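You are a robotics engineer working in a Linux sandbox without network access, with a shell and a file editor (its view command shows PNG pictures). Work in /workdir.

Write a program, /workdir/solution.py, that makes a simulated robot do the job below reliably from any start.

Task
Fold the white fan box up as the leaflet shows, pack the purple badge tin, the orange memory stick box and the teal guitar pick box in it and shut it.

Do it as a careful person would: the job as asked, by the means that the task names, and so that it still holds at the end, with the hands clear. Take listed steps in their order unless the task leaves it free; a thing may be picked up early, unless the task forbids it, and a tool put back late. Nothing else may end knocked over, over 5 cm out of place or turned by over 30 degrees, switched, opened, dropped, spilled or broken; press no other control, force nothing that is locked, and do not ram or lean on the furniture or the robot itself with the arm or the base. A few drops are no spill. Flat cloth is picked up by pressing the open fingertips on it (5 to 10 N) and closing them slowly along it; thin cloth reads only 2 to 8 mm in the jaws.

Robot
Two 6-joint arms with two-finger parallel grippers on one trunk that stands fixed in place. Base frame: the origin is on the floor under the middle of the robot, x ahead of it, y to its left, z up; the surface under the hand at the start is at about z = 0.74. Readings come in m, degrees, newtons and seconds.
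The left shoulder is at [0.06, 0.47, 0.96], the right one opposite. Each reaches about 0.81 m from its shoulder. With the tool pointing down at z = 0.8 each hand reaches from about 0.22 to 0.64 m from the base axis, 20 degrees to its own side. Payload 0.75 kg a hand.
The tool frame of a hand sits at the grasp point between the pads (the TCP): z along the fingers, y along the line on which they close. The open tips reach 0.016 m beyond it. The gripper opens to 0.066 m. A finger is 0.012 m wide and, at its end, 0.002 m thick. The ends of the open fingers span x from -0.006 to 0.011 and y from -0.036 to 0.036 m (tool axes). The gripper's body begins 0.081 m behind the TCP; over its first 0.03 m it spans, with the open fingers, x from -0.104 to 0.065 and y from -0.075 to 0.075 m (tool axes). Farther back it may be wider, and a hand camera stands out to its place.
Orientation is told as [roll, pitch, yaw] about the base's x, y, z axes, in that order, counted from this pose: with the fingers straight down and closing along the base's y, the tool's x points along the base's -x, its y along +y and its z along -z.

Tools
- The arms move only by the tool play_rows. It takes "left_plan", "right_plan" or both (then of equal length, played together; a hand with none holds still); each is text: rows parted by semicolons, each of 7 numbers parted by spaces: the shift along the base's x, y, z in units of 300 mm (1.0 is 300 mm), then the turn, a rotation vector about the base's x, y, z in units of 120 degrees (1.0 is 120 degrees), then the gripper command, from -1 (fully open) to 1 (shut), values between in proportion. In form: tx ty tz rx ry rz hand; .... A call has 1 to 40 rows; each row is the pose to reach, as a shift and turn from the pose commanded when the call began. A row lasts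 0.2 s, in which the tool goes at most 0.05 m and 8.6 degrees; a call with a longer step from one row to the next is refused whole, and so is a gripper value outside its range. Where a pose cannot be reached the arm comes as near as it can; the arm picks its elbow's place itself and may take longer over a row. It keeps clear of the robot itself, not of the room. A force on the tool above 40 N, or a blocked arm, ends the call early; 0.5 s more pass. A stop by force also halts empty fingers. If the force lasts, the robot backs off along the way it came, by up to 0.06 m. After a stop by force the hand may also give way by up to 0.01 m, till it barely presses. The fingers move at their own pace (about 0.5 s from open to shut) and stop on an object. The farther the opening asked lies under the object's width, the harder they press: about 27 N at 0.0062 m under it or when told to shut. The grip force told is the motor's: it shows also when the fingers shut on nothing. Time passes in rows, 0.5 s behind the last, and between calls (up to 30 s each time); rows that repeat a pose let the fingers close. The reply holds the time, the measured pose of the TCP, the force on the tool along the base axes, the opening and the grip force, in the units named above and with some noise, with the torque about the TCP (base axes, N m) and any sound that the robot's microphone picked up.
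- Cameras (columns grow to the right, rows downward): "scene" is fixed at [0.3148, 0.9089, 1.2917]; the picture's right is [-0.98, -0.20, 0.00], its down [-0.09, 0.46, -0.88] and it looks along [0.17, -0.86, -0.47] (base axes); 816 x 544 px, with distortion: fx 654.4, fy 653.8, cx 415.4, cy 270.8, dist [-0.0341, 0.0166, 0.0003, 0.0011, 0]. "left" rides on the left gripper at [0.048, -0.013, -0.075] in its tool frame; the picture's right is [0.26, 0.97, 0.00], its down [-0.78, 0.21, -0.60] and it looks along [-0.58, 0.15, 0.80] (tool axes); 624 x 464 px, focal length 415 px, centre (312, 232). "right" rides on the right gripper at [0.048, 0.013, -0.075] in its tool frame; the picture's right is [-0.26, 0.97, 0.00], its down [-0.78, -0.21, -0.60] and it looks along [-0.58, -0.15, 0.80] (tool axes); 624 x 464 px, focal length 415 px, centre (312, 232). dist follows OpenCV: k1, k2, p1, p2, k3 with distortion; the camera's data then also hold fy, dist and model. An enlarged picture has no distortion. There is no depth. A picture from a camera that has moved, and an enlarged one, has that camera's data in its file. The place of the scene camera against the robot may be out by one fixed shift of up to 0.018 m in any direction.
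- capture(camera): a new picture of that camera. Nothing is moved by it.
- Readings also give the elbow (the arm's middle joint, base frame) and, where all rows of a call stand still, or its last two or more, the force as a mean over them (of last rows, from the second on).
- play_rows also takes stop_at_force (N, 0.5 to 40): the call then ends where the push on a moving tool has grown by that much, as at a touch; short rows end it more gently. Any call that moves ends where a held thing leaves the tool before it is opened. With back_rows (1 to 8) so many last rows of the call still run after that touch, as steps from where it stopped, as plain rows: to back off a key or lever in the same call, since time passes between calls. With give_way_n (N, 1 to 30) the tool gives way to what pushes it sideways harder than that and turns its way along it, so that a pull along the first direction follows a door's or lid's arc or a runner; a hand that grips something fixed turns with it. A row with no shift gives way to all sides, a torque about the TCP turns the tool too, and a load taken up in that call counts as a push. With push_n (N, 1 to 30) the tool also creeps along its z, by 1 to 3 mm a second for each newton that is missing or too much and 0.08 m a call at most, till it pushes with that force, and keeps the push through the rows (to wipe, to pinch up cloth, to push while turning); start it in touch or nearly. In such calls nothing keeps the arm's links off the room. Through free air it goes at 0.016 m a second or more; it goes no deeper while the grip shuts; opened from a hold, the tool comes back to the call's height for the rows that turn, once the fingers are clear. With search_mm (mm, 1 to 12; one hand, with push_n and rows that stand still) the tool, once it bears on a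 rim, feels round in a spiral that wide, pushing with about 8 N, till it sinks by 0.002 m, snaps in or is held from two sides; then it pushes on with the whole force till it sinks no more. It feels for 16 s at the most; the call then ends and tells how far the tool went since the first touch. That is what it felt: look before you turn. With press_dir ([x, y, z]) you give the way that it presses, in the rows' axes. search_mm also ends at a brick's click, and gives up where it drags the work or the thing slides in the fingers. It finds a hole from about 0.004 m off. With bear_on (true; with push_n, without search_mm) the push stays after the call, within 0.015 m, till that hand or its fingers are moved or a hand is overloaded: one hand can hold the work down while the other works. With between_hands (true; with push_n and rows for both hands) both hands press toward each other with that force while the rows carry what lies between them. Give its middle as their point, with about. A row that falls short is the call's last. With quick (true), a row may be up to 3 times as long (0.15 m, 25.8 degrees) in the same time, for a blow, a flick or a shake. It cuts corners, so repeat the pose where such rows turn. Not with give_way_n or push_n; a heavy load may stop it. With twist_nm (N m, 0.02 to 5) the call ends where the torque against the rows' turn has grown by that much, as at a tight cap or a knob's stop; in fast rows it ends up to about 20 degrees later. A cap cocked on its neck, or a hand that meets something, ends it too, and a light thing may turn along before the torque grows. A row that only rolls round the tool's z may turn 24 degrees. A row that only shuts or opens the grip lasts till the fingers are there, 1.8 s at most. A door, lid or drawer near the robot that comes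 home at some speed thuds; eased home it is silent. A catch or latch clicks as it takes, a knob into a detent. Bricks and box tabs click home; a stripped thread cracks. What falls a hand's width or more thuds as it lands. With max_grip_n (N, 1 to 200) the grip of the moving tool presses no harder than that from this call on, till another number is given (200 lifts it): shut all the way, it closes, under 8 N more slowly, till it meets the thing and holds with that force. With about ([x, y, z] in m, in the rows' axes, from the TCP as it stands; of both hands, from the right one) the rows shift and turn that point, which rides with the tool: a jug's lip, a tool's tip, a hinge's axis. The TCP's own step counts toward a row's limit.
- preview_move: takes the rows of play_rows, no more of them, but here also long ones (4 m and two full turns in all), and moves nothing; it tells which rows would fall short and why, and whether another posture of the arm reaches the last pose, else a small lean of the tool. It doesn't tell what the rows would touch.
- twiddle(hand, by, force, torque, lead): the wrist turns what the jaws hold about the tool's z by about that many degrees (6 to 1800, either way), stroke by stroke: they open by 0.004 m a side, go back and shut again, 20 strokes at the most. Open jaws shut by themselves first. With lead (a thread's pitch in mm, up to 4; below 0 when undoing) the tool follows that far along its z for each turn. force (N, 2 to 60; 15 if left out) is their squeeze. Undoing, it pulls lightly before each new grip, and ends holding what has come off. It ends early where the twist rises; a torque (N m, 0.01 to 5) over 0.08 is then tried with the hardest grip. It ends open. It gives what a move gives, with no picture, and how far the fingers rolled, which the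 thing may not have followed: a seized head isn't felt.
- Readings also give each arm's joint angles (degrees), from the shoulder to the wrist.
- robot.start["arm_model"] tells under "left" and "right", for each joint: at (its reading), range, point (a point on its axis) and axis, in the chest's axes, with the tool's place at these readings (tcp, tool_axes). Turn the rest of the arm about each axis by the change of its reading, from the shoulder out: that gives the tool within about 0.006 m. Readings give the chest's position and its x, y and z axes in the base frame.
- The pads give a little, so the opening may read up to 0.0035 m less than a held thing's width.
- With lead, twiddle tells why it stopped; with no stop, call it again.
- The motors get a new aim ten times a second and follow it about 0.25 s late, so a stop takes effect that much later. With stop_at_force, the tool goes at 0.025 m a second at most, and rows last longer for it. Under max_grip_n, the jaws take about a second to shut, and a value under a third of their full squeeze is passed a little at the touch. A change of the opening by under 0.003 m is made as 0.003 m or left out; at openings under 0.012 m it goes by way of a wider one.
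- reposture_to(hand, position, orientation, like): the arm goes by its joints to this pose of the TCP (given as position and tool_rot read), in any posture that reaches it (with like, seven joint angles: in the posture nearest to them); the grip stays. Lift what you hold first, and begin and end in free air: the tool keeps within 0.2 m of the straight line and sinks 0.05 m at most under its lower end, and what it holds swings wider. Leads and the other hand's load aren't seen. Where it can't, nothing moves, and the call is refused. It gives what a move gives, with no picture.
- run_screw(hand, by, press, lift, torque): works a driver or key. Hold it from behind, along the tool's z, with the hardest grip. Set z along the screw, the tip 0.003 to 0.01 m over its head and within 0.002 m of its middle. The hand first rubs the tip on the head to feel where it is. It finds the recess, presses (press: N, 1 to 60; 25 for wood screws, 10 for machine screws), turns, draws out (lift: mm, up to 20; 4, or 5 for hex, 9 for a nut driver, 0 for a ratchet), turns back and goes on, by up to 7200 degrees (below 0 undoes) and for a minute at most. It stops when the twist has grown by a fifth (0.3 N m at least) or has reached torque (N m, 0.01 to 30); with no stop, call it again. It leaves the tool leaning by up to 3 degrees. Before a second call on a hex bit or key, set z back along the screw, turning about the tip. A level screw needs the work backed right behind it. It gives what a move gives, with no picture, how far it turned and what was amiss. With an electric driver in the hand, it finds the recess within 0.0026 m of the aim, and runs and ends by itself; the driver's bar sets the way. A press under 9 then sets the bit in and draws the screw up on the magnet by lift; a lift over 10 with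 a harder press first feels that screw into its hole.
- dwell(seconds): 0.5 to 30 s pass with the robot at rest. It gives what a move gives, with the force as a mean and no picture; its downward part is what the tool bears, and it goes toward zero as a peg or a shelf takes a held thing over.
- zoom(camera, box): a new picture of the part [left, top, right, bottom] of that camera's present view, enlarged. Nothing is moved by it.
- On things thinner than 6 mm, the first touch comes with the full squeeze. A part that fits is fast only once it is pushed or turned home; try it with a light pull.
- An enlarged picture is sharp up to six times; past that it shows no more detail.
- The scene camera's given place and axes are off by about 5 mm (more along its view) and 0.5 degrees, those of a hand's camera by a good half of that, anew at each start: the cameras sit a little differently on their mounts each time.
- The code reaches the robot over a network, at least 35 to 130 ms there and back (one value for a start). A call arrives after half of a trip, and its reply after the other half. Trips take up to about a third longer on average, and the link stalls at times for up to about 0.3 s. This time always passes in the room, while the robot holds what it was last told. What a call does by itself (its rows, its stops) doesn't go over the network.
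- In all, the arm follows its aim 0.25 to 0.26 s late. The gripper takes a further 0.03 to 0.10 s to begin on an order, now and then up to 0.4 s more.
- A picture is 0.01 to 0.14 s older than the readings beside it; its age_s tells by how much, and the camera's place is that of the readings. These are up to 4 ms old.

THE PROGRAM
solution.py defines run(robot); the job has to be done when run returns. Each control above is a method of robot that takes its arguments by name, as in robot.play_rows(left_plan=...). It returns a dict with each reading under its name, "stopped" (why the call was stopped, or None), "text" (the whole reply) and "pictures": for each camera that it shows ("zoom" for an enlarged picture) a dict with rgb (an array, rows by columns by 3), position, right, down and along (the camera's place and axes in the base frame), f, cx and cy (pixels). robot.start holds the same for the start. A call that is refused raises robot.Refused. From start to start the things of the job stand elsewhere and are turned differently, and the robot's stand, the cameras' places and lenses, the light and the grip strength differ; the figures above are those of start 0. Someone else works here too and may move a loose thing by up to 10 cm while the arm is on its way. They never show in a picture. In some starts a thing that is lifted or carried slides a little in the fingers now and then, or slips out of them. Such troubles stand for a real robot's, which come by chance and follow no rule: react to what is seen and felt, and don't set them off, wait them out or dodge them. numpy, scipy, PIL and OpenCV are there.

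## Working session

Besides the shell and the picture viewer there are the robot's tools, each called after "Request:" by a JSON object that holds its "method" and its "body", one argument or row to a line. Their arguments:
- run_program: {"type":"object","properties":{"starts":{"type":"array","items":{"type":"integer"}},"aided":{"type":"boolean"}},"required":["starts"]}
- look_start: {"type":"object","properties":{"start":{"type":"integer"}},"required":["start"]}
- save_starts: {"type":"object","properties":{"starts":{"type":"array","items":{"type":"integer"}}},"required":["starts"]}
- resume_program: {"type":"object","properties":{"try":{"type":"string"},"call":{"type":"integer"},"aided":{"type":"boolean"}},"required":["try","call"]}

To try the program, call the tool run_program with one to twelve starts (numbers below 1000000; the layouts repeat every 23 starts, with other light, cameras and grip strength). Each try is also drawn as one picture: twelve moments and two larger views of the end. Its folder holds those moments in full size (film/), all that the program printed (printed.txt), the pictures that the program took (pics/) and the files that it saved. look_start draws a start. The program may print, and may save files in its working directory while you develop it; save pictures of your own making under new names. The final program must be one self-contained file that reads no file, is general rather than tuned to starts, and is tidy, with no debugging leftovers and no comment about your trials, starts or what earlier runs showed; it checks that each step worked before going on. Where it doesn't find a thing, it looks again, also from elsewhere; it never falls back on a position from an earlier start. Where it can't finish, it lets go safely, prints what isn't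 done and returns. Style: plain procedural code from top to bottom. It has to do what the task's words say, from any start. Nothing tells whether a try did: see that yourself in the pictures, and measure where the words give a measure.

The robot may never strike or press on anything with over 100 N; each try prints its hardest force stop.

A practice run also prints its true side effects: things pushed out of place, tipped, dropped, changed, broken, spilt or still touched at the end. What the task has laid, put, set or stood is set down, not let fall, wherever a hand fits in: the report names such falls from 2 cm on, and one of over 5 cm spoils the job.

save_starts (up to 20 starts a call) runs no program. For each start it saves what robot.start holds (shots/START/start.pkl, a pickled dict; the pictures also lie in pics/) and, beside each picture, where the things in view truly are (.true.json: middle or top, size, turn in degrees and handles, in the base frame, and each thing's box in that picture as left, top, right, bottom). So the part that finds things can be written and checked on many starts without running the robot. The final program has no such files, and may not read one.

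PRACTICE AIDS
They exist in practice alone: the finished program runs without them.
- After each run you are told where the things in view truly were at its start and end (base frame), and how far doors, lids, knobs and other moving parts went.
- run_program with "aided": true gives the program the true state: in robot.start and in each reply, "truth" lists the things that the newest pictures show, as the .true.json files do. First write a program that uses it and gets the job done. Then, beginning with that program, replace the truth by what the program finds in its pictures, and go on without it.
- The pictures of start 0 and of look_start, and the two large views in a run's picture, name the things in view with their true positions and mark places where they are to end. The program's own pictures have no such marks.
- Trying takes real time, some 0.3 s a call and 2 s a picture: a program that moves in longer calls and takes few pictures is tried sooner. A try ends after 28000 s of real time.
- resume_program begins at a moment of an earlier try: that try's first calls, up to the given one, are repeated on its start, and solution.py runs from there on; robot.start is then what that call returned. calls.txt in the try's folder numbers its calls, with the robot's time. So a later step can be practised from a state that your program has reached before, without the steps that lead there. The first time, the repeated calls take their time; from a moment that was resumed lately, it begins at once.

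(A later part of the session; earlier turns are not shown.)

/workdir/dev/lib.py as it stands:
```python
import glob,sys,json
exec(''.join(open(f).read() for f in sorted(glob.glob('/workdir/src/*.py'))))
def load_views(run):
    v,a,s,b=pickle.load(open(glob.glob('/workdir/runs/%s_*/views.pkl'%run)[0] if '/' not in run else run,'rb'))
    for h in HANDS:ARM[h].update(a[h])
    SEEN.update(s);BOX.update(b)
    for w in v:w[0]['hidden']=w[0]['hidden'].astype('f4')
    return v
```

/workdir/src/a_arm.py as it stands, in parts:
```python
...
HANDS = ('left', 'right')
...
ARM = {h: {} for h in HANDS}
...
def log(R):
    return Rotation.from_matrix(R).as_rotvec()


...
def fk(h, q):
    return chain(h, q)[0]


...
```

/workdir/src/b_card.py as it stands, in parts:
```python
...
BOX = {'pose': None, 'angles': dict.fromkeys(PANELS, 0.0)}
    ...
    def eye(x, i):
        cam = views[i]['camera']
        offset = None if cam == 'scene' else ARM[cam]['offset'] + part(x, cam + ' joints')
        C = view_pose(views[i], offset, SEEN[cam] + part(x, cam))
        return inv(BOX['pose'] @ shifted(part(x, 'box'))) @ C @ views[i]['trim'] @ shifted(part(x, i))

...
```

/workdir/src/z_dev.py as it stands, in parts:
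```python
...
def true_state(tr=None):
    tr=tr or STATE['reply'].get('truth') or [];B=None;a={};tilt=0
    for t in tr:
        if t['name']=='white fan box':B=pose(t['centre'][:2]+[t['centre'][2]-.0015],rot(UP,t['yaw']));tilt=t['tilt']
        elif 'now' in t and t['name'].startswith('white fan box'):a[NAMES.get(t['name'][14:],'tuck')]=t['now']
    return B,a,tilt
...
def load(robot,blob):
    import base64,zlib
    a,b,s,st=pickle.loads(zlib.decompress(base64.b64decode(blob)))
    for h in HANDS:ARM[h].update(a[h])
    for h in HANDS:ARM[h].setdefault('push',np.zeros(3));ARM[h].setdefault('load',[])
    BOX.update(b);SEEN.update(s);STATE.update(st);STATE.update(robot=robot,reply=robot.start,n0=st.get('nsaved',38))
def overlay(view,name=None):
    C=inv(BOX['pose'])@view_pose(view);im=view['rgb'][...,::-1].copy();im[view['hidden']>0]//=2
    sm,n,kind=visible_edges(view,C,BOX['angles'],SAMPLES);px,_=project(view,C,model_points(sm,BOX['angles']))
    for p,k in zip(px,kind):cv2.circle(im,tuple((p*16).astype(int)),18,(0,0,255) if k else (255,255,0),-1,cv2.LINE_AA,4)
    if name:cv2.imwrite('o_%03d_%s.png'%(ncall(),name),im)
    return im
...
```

```bash
cd /workdir; cat > dev/t.py <<'E'
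exec(open('/workdir/dev/lib.py').read())
L,A=pickle.load(open('/workdir/runs/086_start0/log.pkl','rb'))
for h in HANDS:ARM[h].update(A[h])
for h in HANDS:
    d=np.array([q-j for hh,q,j,w in L if hh==h]);print(h,len(d),'mean',d.mean(0),'sd',d.std(0))
    e=np.array([(fk(h,j)[:3,3]-fk(h,q)[:3,3])*1000 for hh,q,j,w in L if hh==h]);print(' pos',e.mean(0),e.std(0))
for hh,q,j,w in L:
    if hh=='right':print(q.round(),q-j,np.round(w,1),(fk(hh,j)[:3,3]-fk(hh,q)[:3,3])*1000)
V=load_views('086')
def ncall():return 0
v,a,b,t=[x for x in V if x[0]['camera']=='right'][-1]
BOX['pose']=true_state(t)[0];BOX['angles']=dict(a);v['trim']=np.eye(4)
im=overlay(v);e=cv2.imread(sorted(glob.glob('/workdir/runs/086_start0/pics/*zoom.png'))[-1])
cv2.imwrite('/workdir/dev/v.png',np.hstack([im,cv2.resize(e,(696,464))]))
E
python3 dev/t.py
```

```text
left 43 mean [-0.05 -0.24 -0.07 -0.   -0.03  0.02] sd [0.23 0.26 0.41 0.12 0.31 0.3 ]
 pos [-0.88  0.1  -1.91] [1.27 1.68 1.49]
right 22 mean [-0.01 -0.12 -0.31 -0.06  0.11  0.07] sd [0.32 0.25 0.67 0.08 0.45 0.32]
 pos [-1.15 -0.72 -2.53] [1.67 1.97 2.88]
[51. 11. 92.  0. 77. 21.] [-0.32 -0.59  0.26 -0.11 -0.18 -0.04] [ 1.  1. -1. -0. -1. -1.] [-1.65  2.22 -2.88]
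[ 27. -17. 110.   0.  87.  27.] [ 0.33 -0.2  -0.09 -0.1  -0.02  0.19] [-1. -1.  1.  0.  1.  1.] [ 0.47 -1.11 -1.43]
[ 50.  57.  41.   0.  82. 119.] [-0.08  0.05 -0.78 -0.02  0.62  0.18] [ 1.  1. -1.  0. -1.  1.] [-1.32 -0.23 -3.49]
[ 62.  52.  53.   0.  75. 102.] [-0.34 -0.18 -1.73 -0.2   1.14 -0.34] [ 0.  1.  1.  0. -1. -0.] [ -5.84  -2.55 -10.41]
[69. 47. 47.  0. 86. 69.] [-0.18 -0.42  0.   -0.15 -0.03  0.13] [ 1. -1. -1. -0.  1. -1.] [-2.36  0.27 -4.12]
[ 27. -17. 110.   0.  87.  27.] [-0.25 -0.51  0.55  0.03 -0.32 -0.39] [-1. -1.  1. -0.  1. -1.] [1.05 1.74 0.45]
[51. 11. 92.  0. 77. 21.] [ 0.28  0.02 -0.42 -0.13  0.12  0.56] [ 1.  1. -1. -0. -1. -1.] [ 0.23 -2.15 -1.98]
[ 27. -17. 110.   0.  87.  27.] [ 0.85  0.04 -0.31  0.03  0.03  0.7 ] [-1. -1.  1.  0.  1.  1.] [ 0.77 -4.18 -1.45]
[48. 39. 76.  0. 65. 66.] [-0.05 -0.09 -0.41 -0.22  0.07  0.35] [ 1.  1. -1.  0. -1.  1.] [-2.37 -0.91 -2.71]
[ 62.  49.  59.   0.  72. 101.] [ 0.16 -0.24 -1.35 -0.2   0.68  0.35] [ 0.  1.  1.  0. -1. -0.] [-1.7  -5.   -8.99]
[69. 49. 45.  0. 87. 84.] [-0.3  -0.16 -0.41 -0.03  0.31 -0.06] [ 1.  1. -1.  0.  1. -1.] [-3.08  0.48 -3.75]
[ 27. -17. 110.   0.  87.  27.] [ 0.12 -0.28  0.38  0.08 -0.27  0.08] [-1.  -1.   1.  -0.   0.5 -1. ] [ 1.16 -0.33  0.64]
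[51. 11. 92.  0. 77. 21.] [ 0.06 -0.31  0.33 -0.13 -0.31  0.26] [ 1.  1. -1. -0. -1. -1.] [ 0.35  0.43 -0.48]
[ 27. -17. 110.   0.  87.  27.] [-0.72 -0.18  0.37 -0.01 -0.35 -0.75] [-1. -1.  1.  0.  1.  1.] [-1.18  3.25  1.05]
[41. 29. 93.  0. 57. 44.] [-0.24 -0.02  0.3   0.01 -0.68  0.07] [ 1.  1. -1.  0. -1.  1.] [-1.63  1.07  1.17]
[ 62.  52.  53.   0.  75. 102.] [-0.07  0.46 -2.01 -0.01  1.17  0.09] [ 0.  1.  1.  0. -1. -0.] [-2.75 -3.77 -5.64]
[69. 47. 47.  0. 86. 69.] [-0.02 -0.26  0.12 -0.09 -0.18  0.09] [ 1. -1. -1. -0.  1. -1.] [-0.66 -0.24 -1.93]
[ 27. -17. 110.   0.  87.  27.] [ 0.39 -0.12  0.14 -0.01 -0.14  0.35] [-1. -1.  1. -0.  1. -1.] [ 0.97 -1.51  0.15]
[  63.   45.   69.   11.   28. -106.] [-0.2  -0.28 -0.15  0.01  0.14 -0.33] [-0.  1.  1.  1. -1. -1.] [-2.36  0.1  -3.95]
[ 27. -17. 110.   0.  87.  27.] [ 0.07  0.29 -0.52 -0.01  0.08 -0.18] [-1. -1.  1. -1.  1.  1.] [-1.77 -1.18 -1.34]
[ 27. -17. 110.   0.  87.  27.] [ 0.04  0.3  -0.67 -0.01  0.24 -0.02] [ 1.   1.  -1.   0.5  0.3 -1. ] [-1.87 -1.09 -2.14]
[ 27. -17. 110.   0.  87.  27.] [ 0.24 -0.04 -0.43 -0.01  0.34  0.28] [-0. -1.  1.  0. -1. -0.] [ 0.16 -1.11 -2.44]
```

View /workdir/dev/v.png

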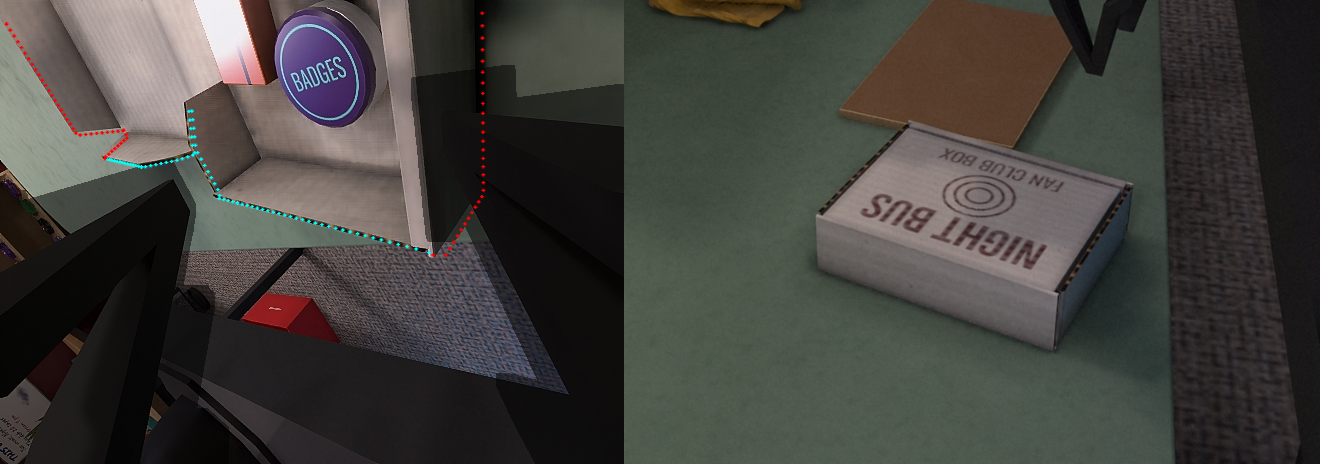

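```bash
cd /workdir && wc -l src/*.py && cat src/a_arm.py
```

```text
  387 src/a_arm.py
  388 src/b_card.py
  131 src/c_cal.py
  475 src/d_fold.py
  204 src/e_goods.py
  269 src/f_job.py
   76 src/z_dev.py
 1930 total
import re
from contextlib import suppress

import numpy as np
import cv2
from scipy.optimize import least_squares
from scipy.spatial.transform import Rotation

UP = np.array([0.0, 0.0, 1.0])
DOWN = np.diag([-1.0, 1.0, -1.0])
HANDS = ('left', 'right')
TABLE = 0.74
OPEN = 0.066
TIP = 0.016
JOINTS = [0, 1, 3, 4, 5, 6]
SOFTNESS = np.array([.9, .26, .25, 1.0, .9, 4.0])  # degrees that each joint gives under 1 N m
STATE = {}
ARM = {h: {} for h in HANDS}


class Stuck(Exception):
    """A step could not be done."""


class Moved(Exception):
    """A thing is not where it was last seen."""


# ---------------------------------------------------------------- poses

def sin(deg):
    return np.sin(np.radians(deg))


def cos(deg):
    return np.cos(np.radians(deg))


def unit(v):
    return np.asarray(v, float) / np.linalg.norm(v)


def exp(w):
    return cv2.Rodrigues(np.asarray(w, float))[0]


def log(R):
    return Rotation.from_matrix(R).as_rotvec()


def rot(axis, deg):
    return exp(unit(axis) * np.radians(deg))


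def pose(p=(0, 0, 0), R=np.eye(3)):
    T = np.eye(4)
    T[:3, :3], T[:3, 3] = R, p
    return T


def inv(T):
    return pose(-T[:3, :3].T @ T[:3, 3], T[:3, :3].T)


def apply(T, X):
    return np.asarray(X, float) @ T[:3, :3].T + T[:3, 3]


def turn_about(point, axis, deg):
    R = rot(axis, deg)
    return pose(np.asarray(point, float) - R @ point, R)


def between(A, B, t):
    return pose(A[:3, 3] + (B[:3, 3] - A[:3, 3]) * t, exp(log(B[:3, :3] @ A[:3, :3].T) * t) @ A[:3, :3])


def apart(A, B):
    """Distance and angle in degrees between two poses."""
    return np.linalg.norm(A[:3, 3] - B[:3, 3]), np.degrees(np.linalg.norm(log(A[:3, :3] @ B[:3, :3].T)))


def axes(z, y):
    """Tool orientation with the fingers along z, closing along y."""
    z = unit(z)
    y = unit(np.asarray(y, float) - z * np.dot(y, z))
    return np.column_stack([np.cross(y, z), y, z])


# ---------------------------------------------------------------- arms

def chain(h, q):
    """Tool pose, Jacobian and joint places for joint angles q."""
    m = ARM[h]
    T, turns, points = m['chest'], [], []
    for axis, point, angle in zip(m['axis'], m['point'], q - m['at']):
        turns.append(T[:3, :3] @ axis)
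        points.append(T[:3, :3] @ point + T[:3, 3])
        R = exp(axis * np.radians(angle))
        T = T @ pose(point - R @ point, R)
    T = T @ m['tool']
    turns, points = np.array(turns), np.array(points)
    return T, np.vstack([np.cross(turns, T[:3, 3] - points).T, turns.T]), points


def fk(h, q):
    return chain(h, q)[0]


def ik(h, T, q):
    """Joint angles near q for tool pose T, or None."""
    q = np.array(q, float)
    for _ in range(40):
        F, J, _ = chain(h, q)
        e = np.r_[T[:3, 3] - F[:3, 3], cv2.Rodrigues(T[:3, :3] @ F[:3, :3].T)[0].ravel()]
        if np.abs(e).max() < 2e-5:
            return q
        d = np.degrees(np.linalg.solve(J.T @ J + 1e-6 * np.eye(6), J.T @ e))
        q += d * min(1, 25 / np.abs(d).max())
    return None


def joint_room(h, q):
    """Degrees left to the nearest joint limit or singular posture; below 0 if q is not usable."""
    if q is None:
        return -99.0
    low, high = ARM[h]['range'].T
    return min((q - low - 6).min(), (high - 6 - q).min(), q[2] - 22, 158 - q[2], abs(q[4]) - 8)


def postures(h, T):
    """The usable elbow-up joint angles for tool pose T."""
    found = []
    wrist = T[:3, 3] - .2 * T[:3, 2] - shoulder(h)
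    if not .12 < np.linalg.norm(wrist) < .59:
        return found
    waist = heading(wrist) * ARM[h]['axis'][0][2]
    for roll in (-90, 90):
        q = ik(h, T, [waist, 25, 90, 0, 60, roll])
        if q is not None:
            break
    if q is not None:
        for flip in (q, q * [1, 1, 1, 1, -1, 1] + [0, 0, 0, 180, 0, 180]):
            flip = (flip + 180) % 360 - 180
            if joint_room(h, flip) > 0:
                found.append(flip)
    return found


def weight_torque(h, q):
    T, J, points = chain(h, q)
    masses = ((1, .8, (points[1] + points[2]) / 2), (2, .6, (points[2] + points[4]) / 2), (4, .9, points[4] + .08 * T[:3, 2]),
              (5, .1, points[4] + .09 * T[:3, 2] - .07 * T[:3, 0]))
    return np.array([sum(np.cross(c - points[j], -9.81 * m * UP) @ J[3:, j] for k, m, c in masses if k >= j) for j in range(6)])


def servo_error(h, q):
    """Per joint, in degrees: how far it sags under the arm's weight, and how far friction makes it trail."""
    g = weight_torque(h, q)
    return g * [0, -.11, -.11, .3, -.15, -4], np.array([.18, .27 + .07 * abs(g[1]), .38, .18, .22, .15])


def read_pose(h):
    r = STATE['reply']
    return pose(r[h + '_position'], Rotation.from_euler('xyz', r[h + '_tool_rot'], degrees=True).as_matrix() @ DOWN)


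def read_joints(h):
    q = np.array(STATE['reply'][h + '_joint angles'])[JOINTS]
    fine = ik(h, read_pose(h), q)
    return q if fine is None or np.abs(fine - q).max() > .5 else fine


def joints(h):
    return read_joints(h) + ARM[h]['offset']


def tool(h):
    return fk(h, joints(h))


def aim(h):
    return fk(h, ARM[h]['q'])


def force(h):
    return np.array(STATE['reply'].get(h + '_mean force', STATE['reply'][h + '_ft_force']))


def opening(h):
    return STATE['reply'][h + '_finger_gap']


def resting_command(h):
    """The command under which a free arm would hang where it is."""
    q = read_joints(h)
    return fk(h, q + servo_error(h, q)[0])


def set_up(robot):
    start = robot.start
    STATE.update(robot=robot, reply=start, scene=start['pictures']['scene'])
    for h in HANDS:
        m = start['arm_model'][h]
        ARM[h].update({k: np.array(m[k], float)[JOINTS] for k in ('at', 'range', 'point', 'axis')})
        ARM[h].update(chest=pose(start['chest position'], np.array(start['chest axes']).T), offset=np.zeros(6), gap=OPEN,
                      tool=pose(m['tcp'], exp(log(np.array(m['tool_axes']).T))), push=np.zeros(3), load=[])
        ARM[h]['axis'] /= np.linalg.norm(ARM[h]['axis'], axis=1)[:, None]
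        ARM[h]['q'] = read_joints(h)
        ARM[h]['sent'] = resting_command(h)


def send(plans, **options):
    """Play rows given as commanded poses and openings. False if the call ended early."""
    rows = {}
    for h, plan in plans.items():
        last = ARM[h]['sent']
        rows[h + '_plan'] = ';'.join(' '.join('%.6f' % x for x in np.r_[
            (T[:3, 3] - last[:3, 3]) / .3, np.degrees(log(T[:3, :3] @ last[:3, :3].T)) / 120,
            np.clip(1 - 2 * gap / OPEN, -1, 1)]) for T, gap in plan)
    reply = STATE['reply'] = STATE['robot'].play_rows(**rows, **options)
    ended = bool(reply['stopped']) or 'out of reach' in reply['text']
    for h, plan in plans.items():
        ARM[h]['sent'], ARM[h]['gap'] = plan[-1]
    for h in HANDS if 'force' in (reply['stopped'] or '') else plans if ended else ():
        ARM[h].update(sent=resting_command(h), q=joints(h), push=np.zeros(3), lost=True)
    for l in reply['text'].split('\n'):  # DEV
        if not l.startswith(('stopped', 'left', 'right', 'chest', 'time', 'stops so')):  # DEV
            print('TEXT', l[:150])  # DEV
    if ended:  # DEV
        print('ENDED', str(reply['stopped'])[:STATE.get('verb', 70)])  # DEV
    return not ended


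def play(plans, push=(0, 0, 0), carry_on=4, **options):
    """Take the hands through lists of (true joint angles, opening), making up for sag and friction. With push the
    commands lie so far beyond that the fingertips press with that force on what they touch. Card that springs off
    the fingers ends a call; it is taken up again, carry_on times at most."""
    count = max(len(p) for p in plans.values())
    commands = {}
    for h, plan in plans.items():
        press = np.array(push.get(h, (0, 0, 0)) if isinstance(push, dict) else push, float)
        before, way = (ARM[h]['q'], ARM[h].get('way', 0)) if ARM[h]['push'].any() else (joints(h), np.zeros(6))
        commands[h] = []
        for i, (q, gap) in enumerate(plan + plan[-1:] * (count - len(plan))):
            if np.abs(q - before).max() > 1e-3:
                way = np.clip((q - before) / .06, -1, 1)
            sag, friction = servo_error(h, q)
            T, J, _ = chain(h, q)
            load = ARM[h]['push'] + (press - ARM[h]['push']) * min((i + 1) / min(count, 3), 1)
            give = SOFTNESS * (J.T @ np.r_[load, np.cross(T[:3, 2] * TIP, load)])
            commands[h].append((fk(h, q - ARM[h]['offset'] + sag + way * friction + give), gap))
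            before = q
        ARM[h].update(q=before, way=way, push=press)
    goal = {h: {k: ARM[h][k] for k in ('q', 'push')} for h in plans}
    at = 0
    while at < count:
        rows, steps = {h: [] for h in plans}, []
        for i in range(at, count):
            last = {h: rows[h][-1][0] if rows[h] else ARM[h]['sent'] for h in plans}
            n = max(int(max(np.divide(apart(last[h], commands[h][i][0]), (.05, 8.6))) / .97) + 1 for h in plans)
            if len(steps) + n > 40:
                break
            steps += [i] * n
            for h in plans:
                rows[h] += [(between(last[h], commands[h][i][0], (k + 1) / n), commands[h][i][1]) for k in range(n)]
        if send(rows, **options):
            at = steps[-1] + 1
        elif carry_on and 'held thing left' in (STATE['reply']['stopped'] or ''):
            row = re.search(r'row (\d+)', STATE['reply']['stopped'])
            at, carry_on = steps[min(max(int(row[1]) - 2, 0), len(steps) - 1)] if row else steps[-1], carry_on - 1
        else:
            return False
    for h in plans:
        ARM[h].update(goal[h])
    return True


def line(h, poses, gap=None, step=.03, turn=6.5, start=None):
    """A plan along straight lines through these tool poses."""
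    q = ARM[h]['q'] if start is None else start
    A, plan = fk(h, q), []
    for B in poses:
        n = int(max(np.divide(apart(A, B), (step, turn))) + .999) or 1
        for i in range(n):
            q = ik(h, between(A, B, (i + 1) / n), q)
            if joint_room(h, q) < -4:
                raise Stuck('the %s arm does not reach' % h)
            plan.append((q, ARM[h]['gap'] if gap is None else gap))
        A = B
    return plan


def swing(h, goal, gap=None, start=None):
    """A plan straight through joint space."""
    q = ARM[h]['q'] if start is None else start
    way = [fk(h, q + (goal - q) * t) for t in np.linspace(0, 1, 9)]
    n = int(8 * max(max(np.divide(apart(A, B), (.04, 8))) for A, B in zip(way, way[1:]))) + 1
    return [(q + (goal - q) * (i + 1) / n, ARM[h]['gap'] if gap is None else gap) for i in range(n)]


def move(h, poses, gap=None, step=.03, turn=6.5, **options):
    return play({h: line(h, poses, gap, step, turn)}, **options)


def grip(h, gap, **options):
    return send({h: [(ARM[h]['sent'], gap)]}, **options)


def settle(h, tolerance=.0007, tries=3):
    """Nudge the command until the hand is where it is meant to be."""
    for _ in range(tries):
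        off = ARM[h]['q'] - joints(h)
        if np.linalg.norm(apply(aim(h), TIP * UP) - apply(tool(h), TIP * UP)) < tolerance and np.abs(off).max() < .6:
            return
        sag, friction = servo_error(h, ARM[h]['q'])
        rest = read_joints(h) + sag
        lead = ik(h, ARM[h]['sent'], rest) - rest
        way = np.sign(off) * (np.abs(off) > .04)
        lead = np.where(way == 0, lead, way * np.maximum(way * lead, .85 * friction) + off)
        send({h: [(fk(h, rest + lead), ARM[h]['gap'])]})


def resync(h):
    """Make the commanded pose known again by giving it outright, in free air."""
    T = resting_command(h)
    turn = Rotation.from_matrix(T[:3, :3] @ DOWN).as_euler('xyz', degrees=True)
    STATE['reply'] = STATE['robot'].reposture_to(hand=h, position=T[:3, 3].tolist(), orientation=turn.tolist(),
                                                 like=STATE['reply'][h + '_joint angles'])
    ARM[h].update(sent=T, q=joints(h), lost=False)


def shoulder(h):
    return apply(ARM[h]['chest'], ARM[h]['point'][1])


def heading(v):
    return np.degrees(np.arctan2(v[1], v[0]))


def lifted(T, height):
    return pose(height * UP) @ T


def lowest(h, q):
    """Height of the hand's lowest part over the table."""
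    return np.vstack(arm_bodies(h, q, ARM[h]['gap'])[:6])[:, 2].min() - TABLE


def room_along(h, q, poses):
    """The least joint room on the way through these poses, less something for wide swings of the wrist."""
    try:
        way = np.array([q] + [p for p, _ in line(h, poses, step=.04, turn=10, start=q)])
    except Stuck:
        return -99.0
    return min(min(joint_room(h, p) for p in way), 25) - max(np.abs(np.diff(way, axis=0)).max(initial=0) - 20, 0)


def choose(h, options):
    """Of several lists of poses, the one that the arm follows best: its index, first joint angles and room."""
    rated = [(room_along(h, q, poses[1:]), -np.abs(q - ARM[h]['q']).max(), i, q)
             for i, poses in enumerate(options) for q in postures(h, poses[0])]
    if not rated or max(r[0] for r in rated) < -3:
        raise Stuck('the %s arm does not reach' % h)
    room, _, i, q = max(rated, key=lambda r: r[0] + r[1] / 30)
    return i, q, room


def travel(h, goal, gap=None, clear=.1):
    """Go to these joint angles over the top of the work."""
    clear = max(clear, model_points(SAMPLES, BOX['angles'])[:, 2].max() + .025)
    for extra in (0, .04, .08, .12, .16, .2):
        ends = [ik(h, lifted(fk(h, q), max(clear + extra - lowest(h, q), 0)), q) for q in (ARM[h]['q'], goal)]
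        if ends[0] is not None and ends[1] is not None and min(
                lowest(h, ends[0] + (ends[1] - ends[0]) * t) for t in np.linspace(0, 1, 12)) > clear - .015:
            break
    else:
        raise Stuck('the %s arm finds no way' % h)
    plan = line(h, [fk(h, ends[0])], step=.04) + swing(h, ends[1], gap, ends[0])
    if ARM[h].get('lost'):
        play({h: plan})
        resync(h)
        plan = []
    play({h: plan + line(h, [fk(h, goal)], gap, start=ends[1])})
    LOG.append((h, ARM[h]['q'], joints(h), ARM[h]['way']))  # DEV
```

```bash
cd /workdir && cat src/b_card.py
```

```text
# ---------------------------------------------------------------- the box as a model
# Box frame: origin on the table under the middle of the floor panel, u to the box's right,
# v towards the lid, z up. Outlines are those of the flat blank, in mm.
THICK = 0.003
DIM = {'side':131.7,'sv': 66.4, 'eu0': 89.5, 'eu1': 129.8, 'fe': 124.6, 'fc': 104.2, 'ec': 119.8, 'be': 118.1, 'bc': 98.0, 'wall': 86.9, 'top': 83.9, 'iw': 81.0, 'iv': 164.3, 'lid': 82.8, 'lv': 242.3, 'wu': 119.2, 'w0': 119.9, 'w1': 159.7, 'w2': 221.0, 'w3': 235.1, 'wa': 122.4, 'wb': 91.8, 'wc': 133.2, 'wd': 103.8, 't0': 77.4, 't1': 65.7, 'tv': 278.7}


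def make_panels(d):
    """name: (parent, hinge point, hinge axis, outline, indices of the outline's creased sides)"""
    def both(pts):
        return pts + [(-u, v) for u, v in pts[::-1]]
    panels = {
        'floor': (None, (0, 0), (1, 0), both([(86.5, -69), (86.5, 69)]), (0, 1, 2, 3)),
        'front': ('floor', (0, -69), (-1, 0), both([(d['wall'], -114), (d['wall'], -69)]), (1, 3)),
        'top': ('front', (0, -114), (-1, 0), both([(d['top'], -121), (d['top'], -114)]), (1, 3)),
        'inner': ('top', (0, -121), (-1, 0), both([(d['iw'], -d['iv']), (d['top'], -121)]), (1,)),
        'back': ('floor', (0, 69), (1, 0), both([(d['wall'], 69), (d['wall'], 114.2)]), (1, 3)),
        'lid': ('back', (0, 114.2), (1, 0), both([(d['lid'], 114.2), (d['lid'], d['lv'])]), (0, 1, 2, 3)),
        'tuck': ('lid', (0, d['lv']), (1, 0), both([(d['t0'], d['lv']), (d['t1'], d['tv'])]), (3,))}
    for name, s in (('L', -1), ('R', 1)):
        def flip(pts):
            return [(s * u, v) for u, v in pts]
        panels['side' + name] = ('floor', (s * 86.5, 0), (0, -s), flip(
            [(86.5, -d['sv']), (d['side'], -d['sv']), (d['side'], d['sv']), (86.5, d['sv'])]), (0, 2, 3))
        panels['front_ear' + name] = ('side' + name, (0, -65.8), (-1, 0), flip(
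            [(d['eu0'], -d['fe']), (d['ec'], -d['fe']), (d['eu1'], -d['fc']), (d['eu1'], -65.8), (d['eu0'], -65.8)]), (3,))
        panels['back_ear' + name] = ('side' + name, (0, 65.8), (1, 0), flip(
            [(d['eu0'], d['be']), (d['ec'], d['be']), (d['eu1'], d['bc']), (d['eu1'], 65.8), (d['eu0'], 65.8)]), (3,))
        panels['wing' + name] = ('lid', (s * 82.3, 0), (0, -s), flip(
            [(d['lid'], d['w0']), (d['wb'], d['wa']), (d['wd'], d['wc']), (d['wu'], d['w1']), (d['wu'], d['w2']),
             (d['lid'], d['w3'])]), (5,))
    return panels


PANELS = make_panels(DIM)


def panel_poses(angles):
    """Pose of every panel (flat coordinates to box frame) for these crease angles."""
    out = {}
    for name, (parent, point, axis, _, _) in PANELS.items():
        p = np.r_[np.array(point) / 1000, THICK / 2]
        R = rot(np.r_[axis, 0], angles.get(name, 0.0))
        out[name] = (out[parent] if parent else np.eye(4)) @ pose(p - R @ p, R)
    return out


def prism(outline):
    """Half-spaces (n, c) with n.x <= c of a panel: its cut sides, then its upper and lower face."""
    a = np.array(outline, float) / 1000
    e = np.roll(a, -1, 0) - a
    n = np.column_stack([e[:, 1], -e[:, 0]]) / np.linalg.norm(e, axis=1)[:, None]
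    n *= np.sign(((a - a.mean(0)) * n).sum(1))[:, None]
    return (np.vstack([np.column_stack([n, 0 * n[:, 0]]), UP, -UP]), np.r_[(n * a).sum(1), THICK, 0.0])


def cast(eye, rays, normals, offsets):
    """Where rays enter a convex body: distance (inf for a miss) and index of the face."""
    along = rays @ normals.T
    with np.errstate(divide='ignore', invalid='ignore'):
        t = (offsets - normals @ eye) / along
    enter = np.where(along < 0, t, -np.inf)
    near, far = enter.max(1), np.where(along > 0, t, np.inf).min(1)
    return np.where((near < far) & (near > 0), near, np.inf), enter.argmax(1)


def finger_points(gap, s):
    """Corners of one finger in the tool frame; s is the side it is on."""
    rings = ((.016, .0065, 0, .002), (-.034, .025, .004, .024), (-.049, .030, .006, .028), (-.085, .022, .007, .028))
    return np.array([(x * w + .0025 - .002 * s, s * (gap / 2 + y), z) for z, w, y0, y1 in rings for x in (-1, 1) for y in (y0, y1)])


def camera_pose(pic):
    return pose(pic['position'], exp(log(np.column_stack([pic['right'], pic['down'], pic['along']]))))


def project(pic, C, X):
    """Pixels and depths of points X for a camera at pose C."""
    q = (X - C[:3, 3]) @ C[:3, :3]
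    z = np.maximum(q[:, 2], 1e-4)
    return np.column_stack([q[:, 0] / z * pic['f'] + pic['cx'], q[:, 1] / z * pic['f'] + pic['cy']]), q[:, 2]


def pixel_rays(pic, C, px):
    return np.column_stack([(px[:, 0] - pic['cx']) / pic['f'], (px[:, 1] - pic['cy']) / pic['f'], np.ones(len(px))]) @ C[:3, :3].T


def edge_samples(spacing=.004):
    """Points along the panels' rims on both faces: panel, point, direction, side index, face height."""
    out = []
    for i, (_, _, _, outline, _) in enumerate(PANELS.values()):
        a = np.array(outline, float) / 1000
        for k in range(len(a)):
            e = a[(k + 1) % len(a)] - a[k]
            n = max(1, int(np.linalg.norm(e) / spacing))
            for t in (np.arange(n) + .5) / n:
                out += [np.r_[i, a[k] + e * t, z, e / np.linalg.norm(e), 0, k] for z in (0, THICK)]
    return np.array(out)


def what_is_seen(poses, eye, rays):
    """For each ray the depth, the panel hit (-1: none) and whether it is hit on a cut side."""
    depth, panel, cut = np.full(len(rays), np.inf), np.full(len(rays), -1), np.zeros(len(rays), bool)
    for i, (name, (_, _, _, outline, creases)) in enumerate(PANELS.items()):
        T = poses[name]
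        t, face = cast(T[:3, :3].T @ (eye - T[:3, 3]), rays @ T[:3, :3], *prism(outline))
        nearer = t < depth
        depth[nearer], panel[nearer] = t[nearer], i
        cut[nearer] = ((face < len(outline)) & ~np.isin(face, creases))[nearer]
    return depth, panel, cut


def visible_edges(pic, C, angles, samples):
    """The model's rim points that show as card against a cut edge (kind 0) or against the table (kind 1)."""
    poses = panel_poses(angles)
    T = np.array(list(poses.values()))[samples[:, 0].astype(int)]
    X = np.einsum('nij,nj->ni', T[:, :3, :3], samples[:, 1:4]) + T[:, :3, 3]
    px, z = project(pic, C, X)
    tangent = project(pic, C, X + 1e-4 * np.einsum('nij,nj->ni', T[:, :3, :3], samples[:, 4:7]))[0] - px
    normal = tangent[:, ::-1] * [1, -1] / (np.linalg.norm(tangent, axis=1)[:, None] + 1e-12)
    h, w = pic['rgb'].shape[:2]
    keep = (z > .02) & (px[:, 0] > 3) & (px[:, 0] < w - 4) & (px[:, 1] > 3) & (px[:, 1] < h - 4)
    samples, X, px, z, normal = samples[keep], X[keep], px[keep], z[keep], normal[keep]
    da, pa, ca = what_is_seen(poses, C[:3, 3], pixel_rays(pic, C, px + 1.3 * normal))
    db, pb, cb = what_is_seen(poses, C[:3, 3], pixel_rays(pic, C, px - 1.3 * normal))
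    white_a, white_b = (pa >= 0) & ~ca, (pb >= 0) & ~cb
    own = ((pa == samples[:, 0]) | (pb == samples[:, 0])) & (np.minimum(da, db) > z - .004)
    edge = what_is_seen(poses, C[:3, 3], pixel_rays(pic, C, px))[0] > z - .0012
    keep = own & edge & (white_a != white_b)
    normal[white_a] *= -1
    kind = np.where(ca | cb, 0, 1)
    return samples[keep], normal[keep], kind[keep]


def channels(pic):
    """Log brightness, greenness and brownness of a picture, kept with it."""
    if 'channels' not in pic:
        rgb = cv2.GaussianBlur(pic['rgb'].astype(np.float32), (0, 0), .7)
        pic['channels'] = np.log(rgb.mean(2) + 25), *(np.log(rgb + 12) @ np.float32(w) for w in ([-.5, 1, -.5], [1, 0, -1]))
    return pic['channels']


def profiles(image, px, normal, reach):
    s = np.arange(-reach, reach + .01, .5)
    at = (px[:, None] + s[None, :, None] * normal[:, None]).astype(np.float32)
    return cv2.remap(image, at[..., 0], at[..., 1], cv2.INTER_LINEAR, borderMode=cv2.BORDER_REPLICATE), s


def edge_response(pic, px, normal, kind, reach):
    """How much each place along the normals looks like the expected edge (0 to about 1)."""
    (l, s), (g, _), (b, _), (hidden, _) = (profiles(image, px, normal, reach + 2) for image in (*channels(pic), pic['hidden']))
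    dark, greener, browner = l[:, :-8] - l[:, 8:], g[:, 8:] - g[:, :-8], b[:, 8:] - b[:, :-8]
    l_step, g_step, b_step = (c[:, 5:-3] - c[:, 3:-5] for c in (l, g, b))
    fine = np.where(kind[:, None] == 0, np.maximum(-l_step, 1.5 * b_step), 2.5 * g_step - .5 * l_step)
    strength = np.where(kind[:, None] == 0, np.maximum(dark / .7, (browner - .05) / .25), np.maximum(greener / .13, (dark - .5) / .7))
    strength = np.clip(strength, 0, 1) * (hidden[:, 4:-4] < .01) * np.clip((.125 - g[:, :-8]) / .06, 0, 1)
    return strength, fine, s[4:-4]


def find_edges(pic, px, normal, kind, reach):
    """Offset along each normal of the best edge nearby, and its strength."""
    strength, fine, s = edge_response(pic, px, normal, kind, reach)
    peak = np.zeros(fine.shape, bool)
    peak[:, 1:-1] = (fine[:, 1:-1] >= fine[:, :-2]) & (fine[:, 1:-1] > fine[:, 2:])
    score = strength * peak * np.exp(-.5 * (s / (.8 * reach)) ** 2) * np.sqrt(np.clip(fine / .3, 0, 1))
    k = np.clip(score.argmax(1), 1, len(s) - 2)
    i = np.arange(len(k))
    a, b, c = fine[i, k - 1], fine[i, k], fine[i, k + 1]
    return s[k] + .25 * np.clip((a - c) / np.minimum(a - 2 * b + c, -1e-6), -1, 1), strength[i, k] * (score[i, k] > .05)


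def model_points(samples, angles):
    T = np.array(list(panel_poses(angles).values()))[samples[:, 0].astype(int)]
    return np.einsum('nij,nj->ni', T[:, :3, :3], samples[:, 1:4]) + T[:, :3, 3]


# ---------------------------------------------------------------- fitting the model to pictures

BOX = {'pose': None, 'angles': dict.fromkeys(PANELS, 0.0)}
SAMPLES = edge_samples()
SLACK = np.array([.0007] * 3 + [.0025] * 3)  # how far a single picture's camera may be from where it is reckoned
SEEN = {'scene': np.zeros(6), 'left': np.zeros(6), 'right': np.zeros(6)}


def shifted(x):
    return pose(x[:3], exp(x[3:]))


def hide_body(mask, pic, C, points):
    """Mark the convex hull of these points, as far as it lies ahead of the camera."""
    local = apply(inv(C), points)
    ahead, behind = local[local[:, 2] > .01], local[local[:, 2] <= .01]
    if len(ahead) and len(behind):
        t = (ahead[:, None, 2] - .01) / (ahead[:, None, 2] - behind[None, :, 2])
        ahead = np.vstack([ahead, (ahead[:, None] + t[..., None] * (behind[None] - ahead[:, None])).reshape(-1, 3)])
    if len(ahead) > 2:
        cv2.fillConvexPoly(mask, cv2.convexHull(project(pic, np.eye(4), ahead)[0].astype(np.int32)), 1)


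def corners(x, y, z):
    return np.array([(a, b, c) for a in x for b in y for c in z], float)


def arm_bodies(h, q, gap):
    """The arm as clouds of points whose hulls cover it: two fingers, then the rest."""
    T, _, points = chain(h, q)
    hand = [finger_points(gap, -1), finger_points(gap, 1), corners((-.03, .03), (-.075, .075), (-.11, -.081)),
            corners((.03, .067), (-.027, .027), (-.105, -.07)), corners((-.106, 0), (-.025, .025), (-.15, -.1)),
            corners((-.035, .035), (-.03, .03), (-.22, -.1))]
    cube = corners(*[(-.03, .03)] * 3)
    return [apply(T, b) for b in hand] + [np.vstack([points[a] + cube, points[b] + cube]) for a, b in ((4, 2), (2, 0))]


def view_pose(view, offset=None, mount=None):
    """Where the camera of a picture truly was."""
    cam = view['camera']
    mount = SEEN[cam] if mount is None else mount
    if cam == 'scene':
        return camera_pose(view) @ shifted(mount)
    return fk(cam, view['q'] + (ARM[cam]['offset'] if offset is None else offset)) @ view['mount'] @ shifted(mount)


def as_view(pic, cam):
    """A picture with what is needed to place it, and with the robot's own parts marked."""
    view = dict(pic, camera=cam, trim=np.eye(4), slack=1)
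    if cam != 'scene':
        view['q'] = read_joints(cam)
        view['mount'] = inv(fk(cam, view['q'])) @ camera_pose(pic)
    C, mask = view_pose(view), np.zeros(pic['rgb'].shape[:2], np.uint8)
    for h in HANDS:
        for body in arm_bodies(h, joints(h), opening(h))[:2 if h == cam else None] + [apply(tool(h), p) for p in ARM[h]['load']]:
            hide_body(mask, view, C, body)
    black = (cv2.GaussianBlur(pic['rgb'].max(2), (0, 0), 1) < 70).astype(np.uint8)
    black = cv2.morphologyEx(black, cv2.MORPH_OPEN, np.ones((17, 17), np.uint8)) & cv2.dilate(mask, np.ones((61, 61), np.uint8))
    view['hidden'] = cv2.dilate(mask | black, np.ones((13, 13), np.uint8)).astype(np.float32)
    VIEWS.append((view, dict(BOX['angles']), BOX['pose'], STATE['reply'].get('truth')))  # DEV
    return view


def look(cam):
    return as_view(STATE['robot'].capture(camera=cam)['pictures'][cam], cam)


def look_from_afar(centre, radius):
    """An enlarged picture of the scene camera around a point."""
    pic = STATE['scene']
    (at,), (depth,) = project(pic, camera_pose(pic) @ shifted(SEEN['scene']), np.array([centre]))
    size = np.array(pic['rgb'].shape[1::-1])
    half = np.minimum(np.array([1, size[1] / size[0]]) * max(radius / depth * pic['f'], size[0] / 12), size / 2)
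    at = np.clip(at, half, size - half)
    box = [int(x) for x in np.r_[at - half, at + half]]
    return as_view(STATE['robot'].zoom(camera='scene', box=box)['pictures']['zoom'], 'scene')


def borne_by(creases):
    """Which of the rim points move with these creases."""
    moving = set(creases)
    for name, (parent, *_) in PANELS.items():
        if parent in moving:
            moving.add(name)
    return np.array([name in moving for name in PANELS])[SAMPLES[:, 0].astype(int)]


def fit(views, spread, reaches, leave_out=()):
    """Fit the box to the edges in these pictures. spread names what may change, and by about how much:
    'box' (6 numbers), creases (degrees), a camera's mount or an arm's joint offsets. Returns the share of
    each panel's expected edge points that was found, and how many were expected."""
    blocks, sigma = {}, []
    for key, s in list(spread.items()) + [(i, SLACK * view['slack']) for i, view in enumerate(views)]:
        s = np.atleast_1d(s)
        blocks[key] = np.arange(len(sigma), len(sigma) + len(s))
        sigma += list(s)
    sigma = np.array(sigma, float)
    x = np.zeros(len(sigma))

    def part(x, key, size=6):
        return x[blocks[key]] if key in blocks else np.zeros(size)

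    def angles_of(x):
        return {name: BOX['angles'].get(name, 0.0) + part(x, name, 1)[0] for name in PANELS}

    def eye(x, i):
        cam = views[i]['camera']
        offset = None if cam == 'scene' else ARM[cam]['offset'] + part(x, cam + ' joints')
        C = view_pose(views[i], offset, SEEN[cam] + part(x, cam))
        return inv(BOX['pose'] @ shifted(part(x, 'box'))) @ C @ views[i]['trim'] @ shifted(part(x, i))

    creases = [k for k in blocks if k in PANELS]
    for reach in reaches:
        H, g = np.eye(len(x)), -x / sigma
        found, wanted = np.zeros(len(PANELS)), np.zeros(len(PANELS))
        angles = angles_of(x)
        for i, view in enumerate(views):
            C = eye(x, i)
            samples, normal, kind = visible_edges(view, C, angles, SAMPLES[~borne_by(leave_out)])
            X = model_points(samples, angles)
            px, depth = project(view, C, X)
            free = view['hidden'][px[:, 1].astype(int), px[:, 0].astype(int)] == 0
            if free.sum() < 3:
                continue
            samples, normal, kind, X, px, depth = (a[free] for a in (samples, normal, kind, X, px, depth))
            per_mm = view['f'] / depth / 1000
            span = np.clip(reach * np.median(per_mm), 2.5, 130)
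            d, strength = find_edges(view, px, normal, kind, np.round(span))
            np.add.at(wanted, samples[:, 0].astype(int), 1)
            np.add.at(found, samples[:, 0].astype(int), (strength > .4) & (np.abs(d) < np.maximum(1.5, per_mm)))
            J = np.zeros((len(d), len(x)))
            for key in [k for k in ('box', view['camera'], view['camera'] + ' joints', i) if k in blocks] + creases:
                for j in blocks[key]:
                    y = x.copy()
                    y[j] += sigma[j] * 1e-3
                    moved = project(view, C, model_points(samples, angles_of(y))) if key in PANELS else project(view, eye(y, i), X)
                    J[:, j] = ((moved[0] - px) * normal).sum(1) * 1e3
            weight = (strength > .4) / (1 + (4 * d / span) ** 2) / (span / 2) ** 2
            H += J.T @ (J * weight[:, None])
            g += J.T @ (weight * d)
        x += sigma * np.linalg.solve(H, g)
    BOX['angles'] = angles_of(x)
    BOX['pose'] = BOX['pose'] @ shifted(part(x, 'box'))
    for cam in SEEN:
        SEEN[cam] = SEEN[cam] + part(x, cam)
    for h in HANDS:
        ARM[h]['offset'] = ARM[h]['offset'] + part(x, h + ' joints')
        ARM[h]['q'] = ARM[h]['q'] + part(x, h + ' joints')
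    for i, view in enumerate(views):
        view['trim'] = view['trim'] @ shifted(part(x, i))
    doubt = sigma * np.sqrt(np.diag(np.linalg.inv(H)))
    return dict(share=found.sum() / max(wanted.sum(), 1), found=dict(zip(PANELS, found)), wanted=dict(zip(PANELS, wanted)),
                doubt={key: doubt[j] for key, j in blocks.items()})




def agreement(views, angles, samples):
    """How well the pictures bear out the edges of these rim points: each one found counts for, each one missed against."""
    total = 0.0
    for view in views:
        C = inv(BOX['pose']) @ view_pose(view) @ view['trim']
        seen, normal, kind = visible_edges(view, C, angles, samples)
        px, depth = project(view, C, model_points(seen, angles))
        free = view['hidden'][px[:, 1].astype(int), px[:, 0].astype(int)] == 0
        if free.any():
            reach = np.round(max(.002 * view['f'] / np.median(depth), 2.5))
            d, strength = find_edges(view, px[free], normal[free], kind[free], reach)
            total += (np.minimum(strength / .6, 1) * (1 - .5 * (d / reach) ** 2) - .25).sum()
    return total


def sweep(views, name, low, high):
    """Set a crease to the angle between low and high that fits the pictures best."""
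    angles = np.arange(low, high + 1, 2.5)
    scores = [agreement(views, {**BOX['angles'], name: a}, SAMPLES[borne_by([name])]) for a in angles]
    BOX['angles'][name] = angles[np.argmax(scores)]
    return max(scores)


def likeliest(views, options):
    """Set the creases to those of several sets of angles that fit the pictures best."""
    scores = [agreement(views, {**BOX['angles'], **angles}, SAMPLES[borne_by(angles)]) for angles in options]
    BOX['angles'].update(options[np.argmax(scores)])
    compare('  lk %.0f first %.0f' % (max(scores), scores[0]), options[0])  # DEV


def search(view, reach, turn):
    """Move the model, by up to this far and this many degrees, to where it best covers white card with green table around."""
    rgb = cv2.blur(np.log(view['rgb'].astype(np.float32) + 12), (3, 3))
    green = np.clip((rgb @ np.float32([-.5, 1, -.5]) - .04) / .04, 0, 1)
    grey = (1 - green) * (np.ptp(rgb, axis=2) < .36) * (rgb[..., 1] > np.log(70))
    card = grey * np.where(rgb[..., 1] > np.median(rgb[..., 1][green > .5]) - .1, 1, .6)
    looks = np.pad(np.where(view['hidden'] > 0, .7, [card, .7 * (1 - card) + .3 * green]), ((0, 0), (1, 1), (1, 1)), constant_values=.7)
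    C = inv(BOX['pose']) @ view_pose(view)
    grid = np.mgrid[-.2:.2:.012, -.22:.34:.012, :1].reshape(3, -1).T
    poses = panel_poses(BOX['angles'])
    inside = np.vstack([apply(poses[name], grid[(grid @ prism(p[3])[0][:-2].T < prism(p[3])[1][:-2]).all(1)]) for name, p in PANELS.items()])
    covered = what_is_seen(poses, C[:3, 3], grid - C[:3, 3])[1] >= 0
    around = grid[~covered & (np.linalg.norm(grid[:, None] - grid[covered][None], axis=2).min(1) < .03)]
    points, which = np.vstack([inside[::3], around]), np.r_[np.zeros(len(inside[::3]), int), np.ones(len(around), int)]
    steps = np.arange(-reach, reach, .01)
    shifts = np.array([(x, y, 0) for x in steps for y in steps])
    best = -1, None
    for yaw in np.arange(-turn, turn + 1, 4):
        px = project(view, C, (shifts[:, None] + points @ rot(UP, yaw).T).reshape(-1, 3))[0]
        px = np.clip(px + 1.5, 0, np.array(looks.shape[:0:-1]) - 1).astype(int).reshape(len(shifts), -1, 2)
        score = cv2.GaussianBlur(looks[which, px[..., 1], px[..., 0]].mean(1).reshape(len(steps), -1), (0, 0), .8)
        if score.max() > best[0]:
            best = score.max(), pose(shifts[score.argmax()], rot(UP, yaw))
    BOX['pose'] = BOX['pose'] @ best[1]
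    return best[0]
```

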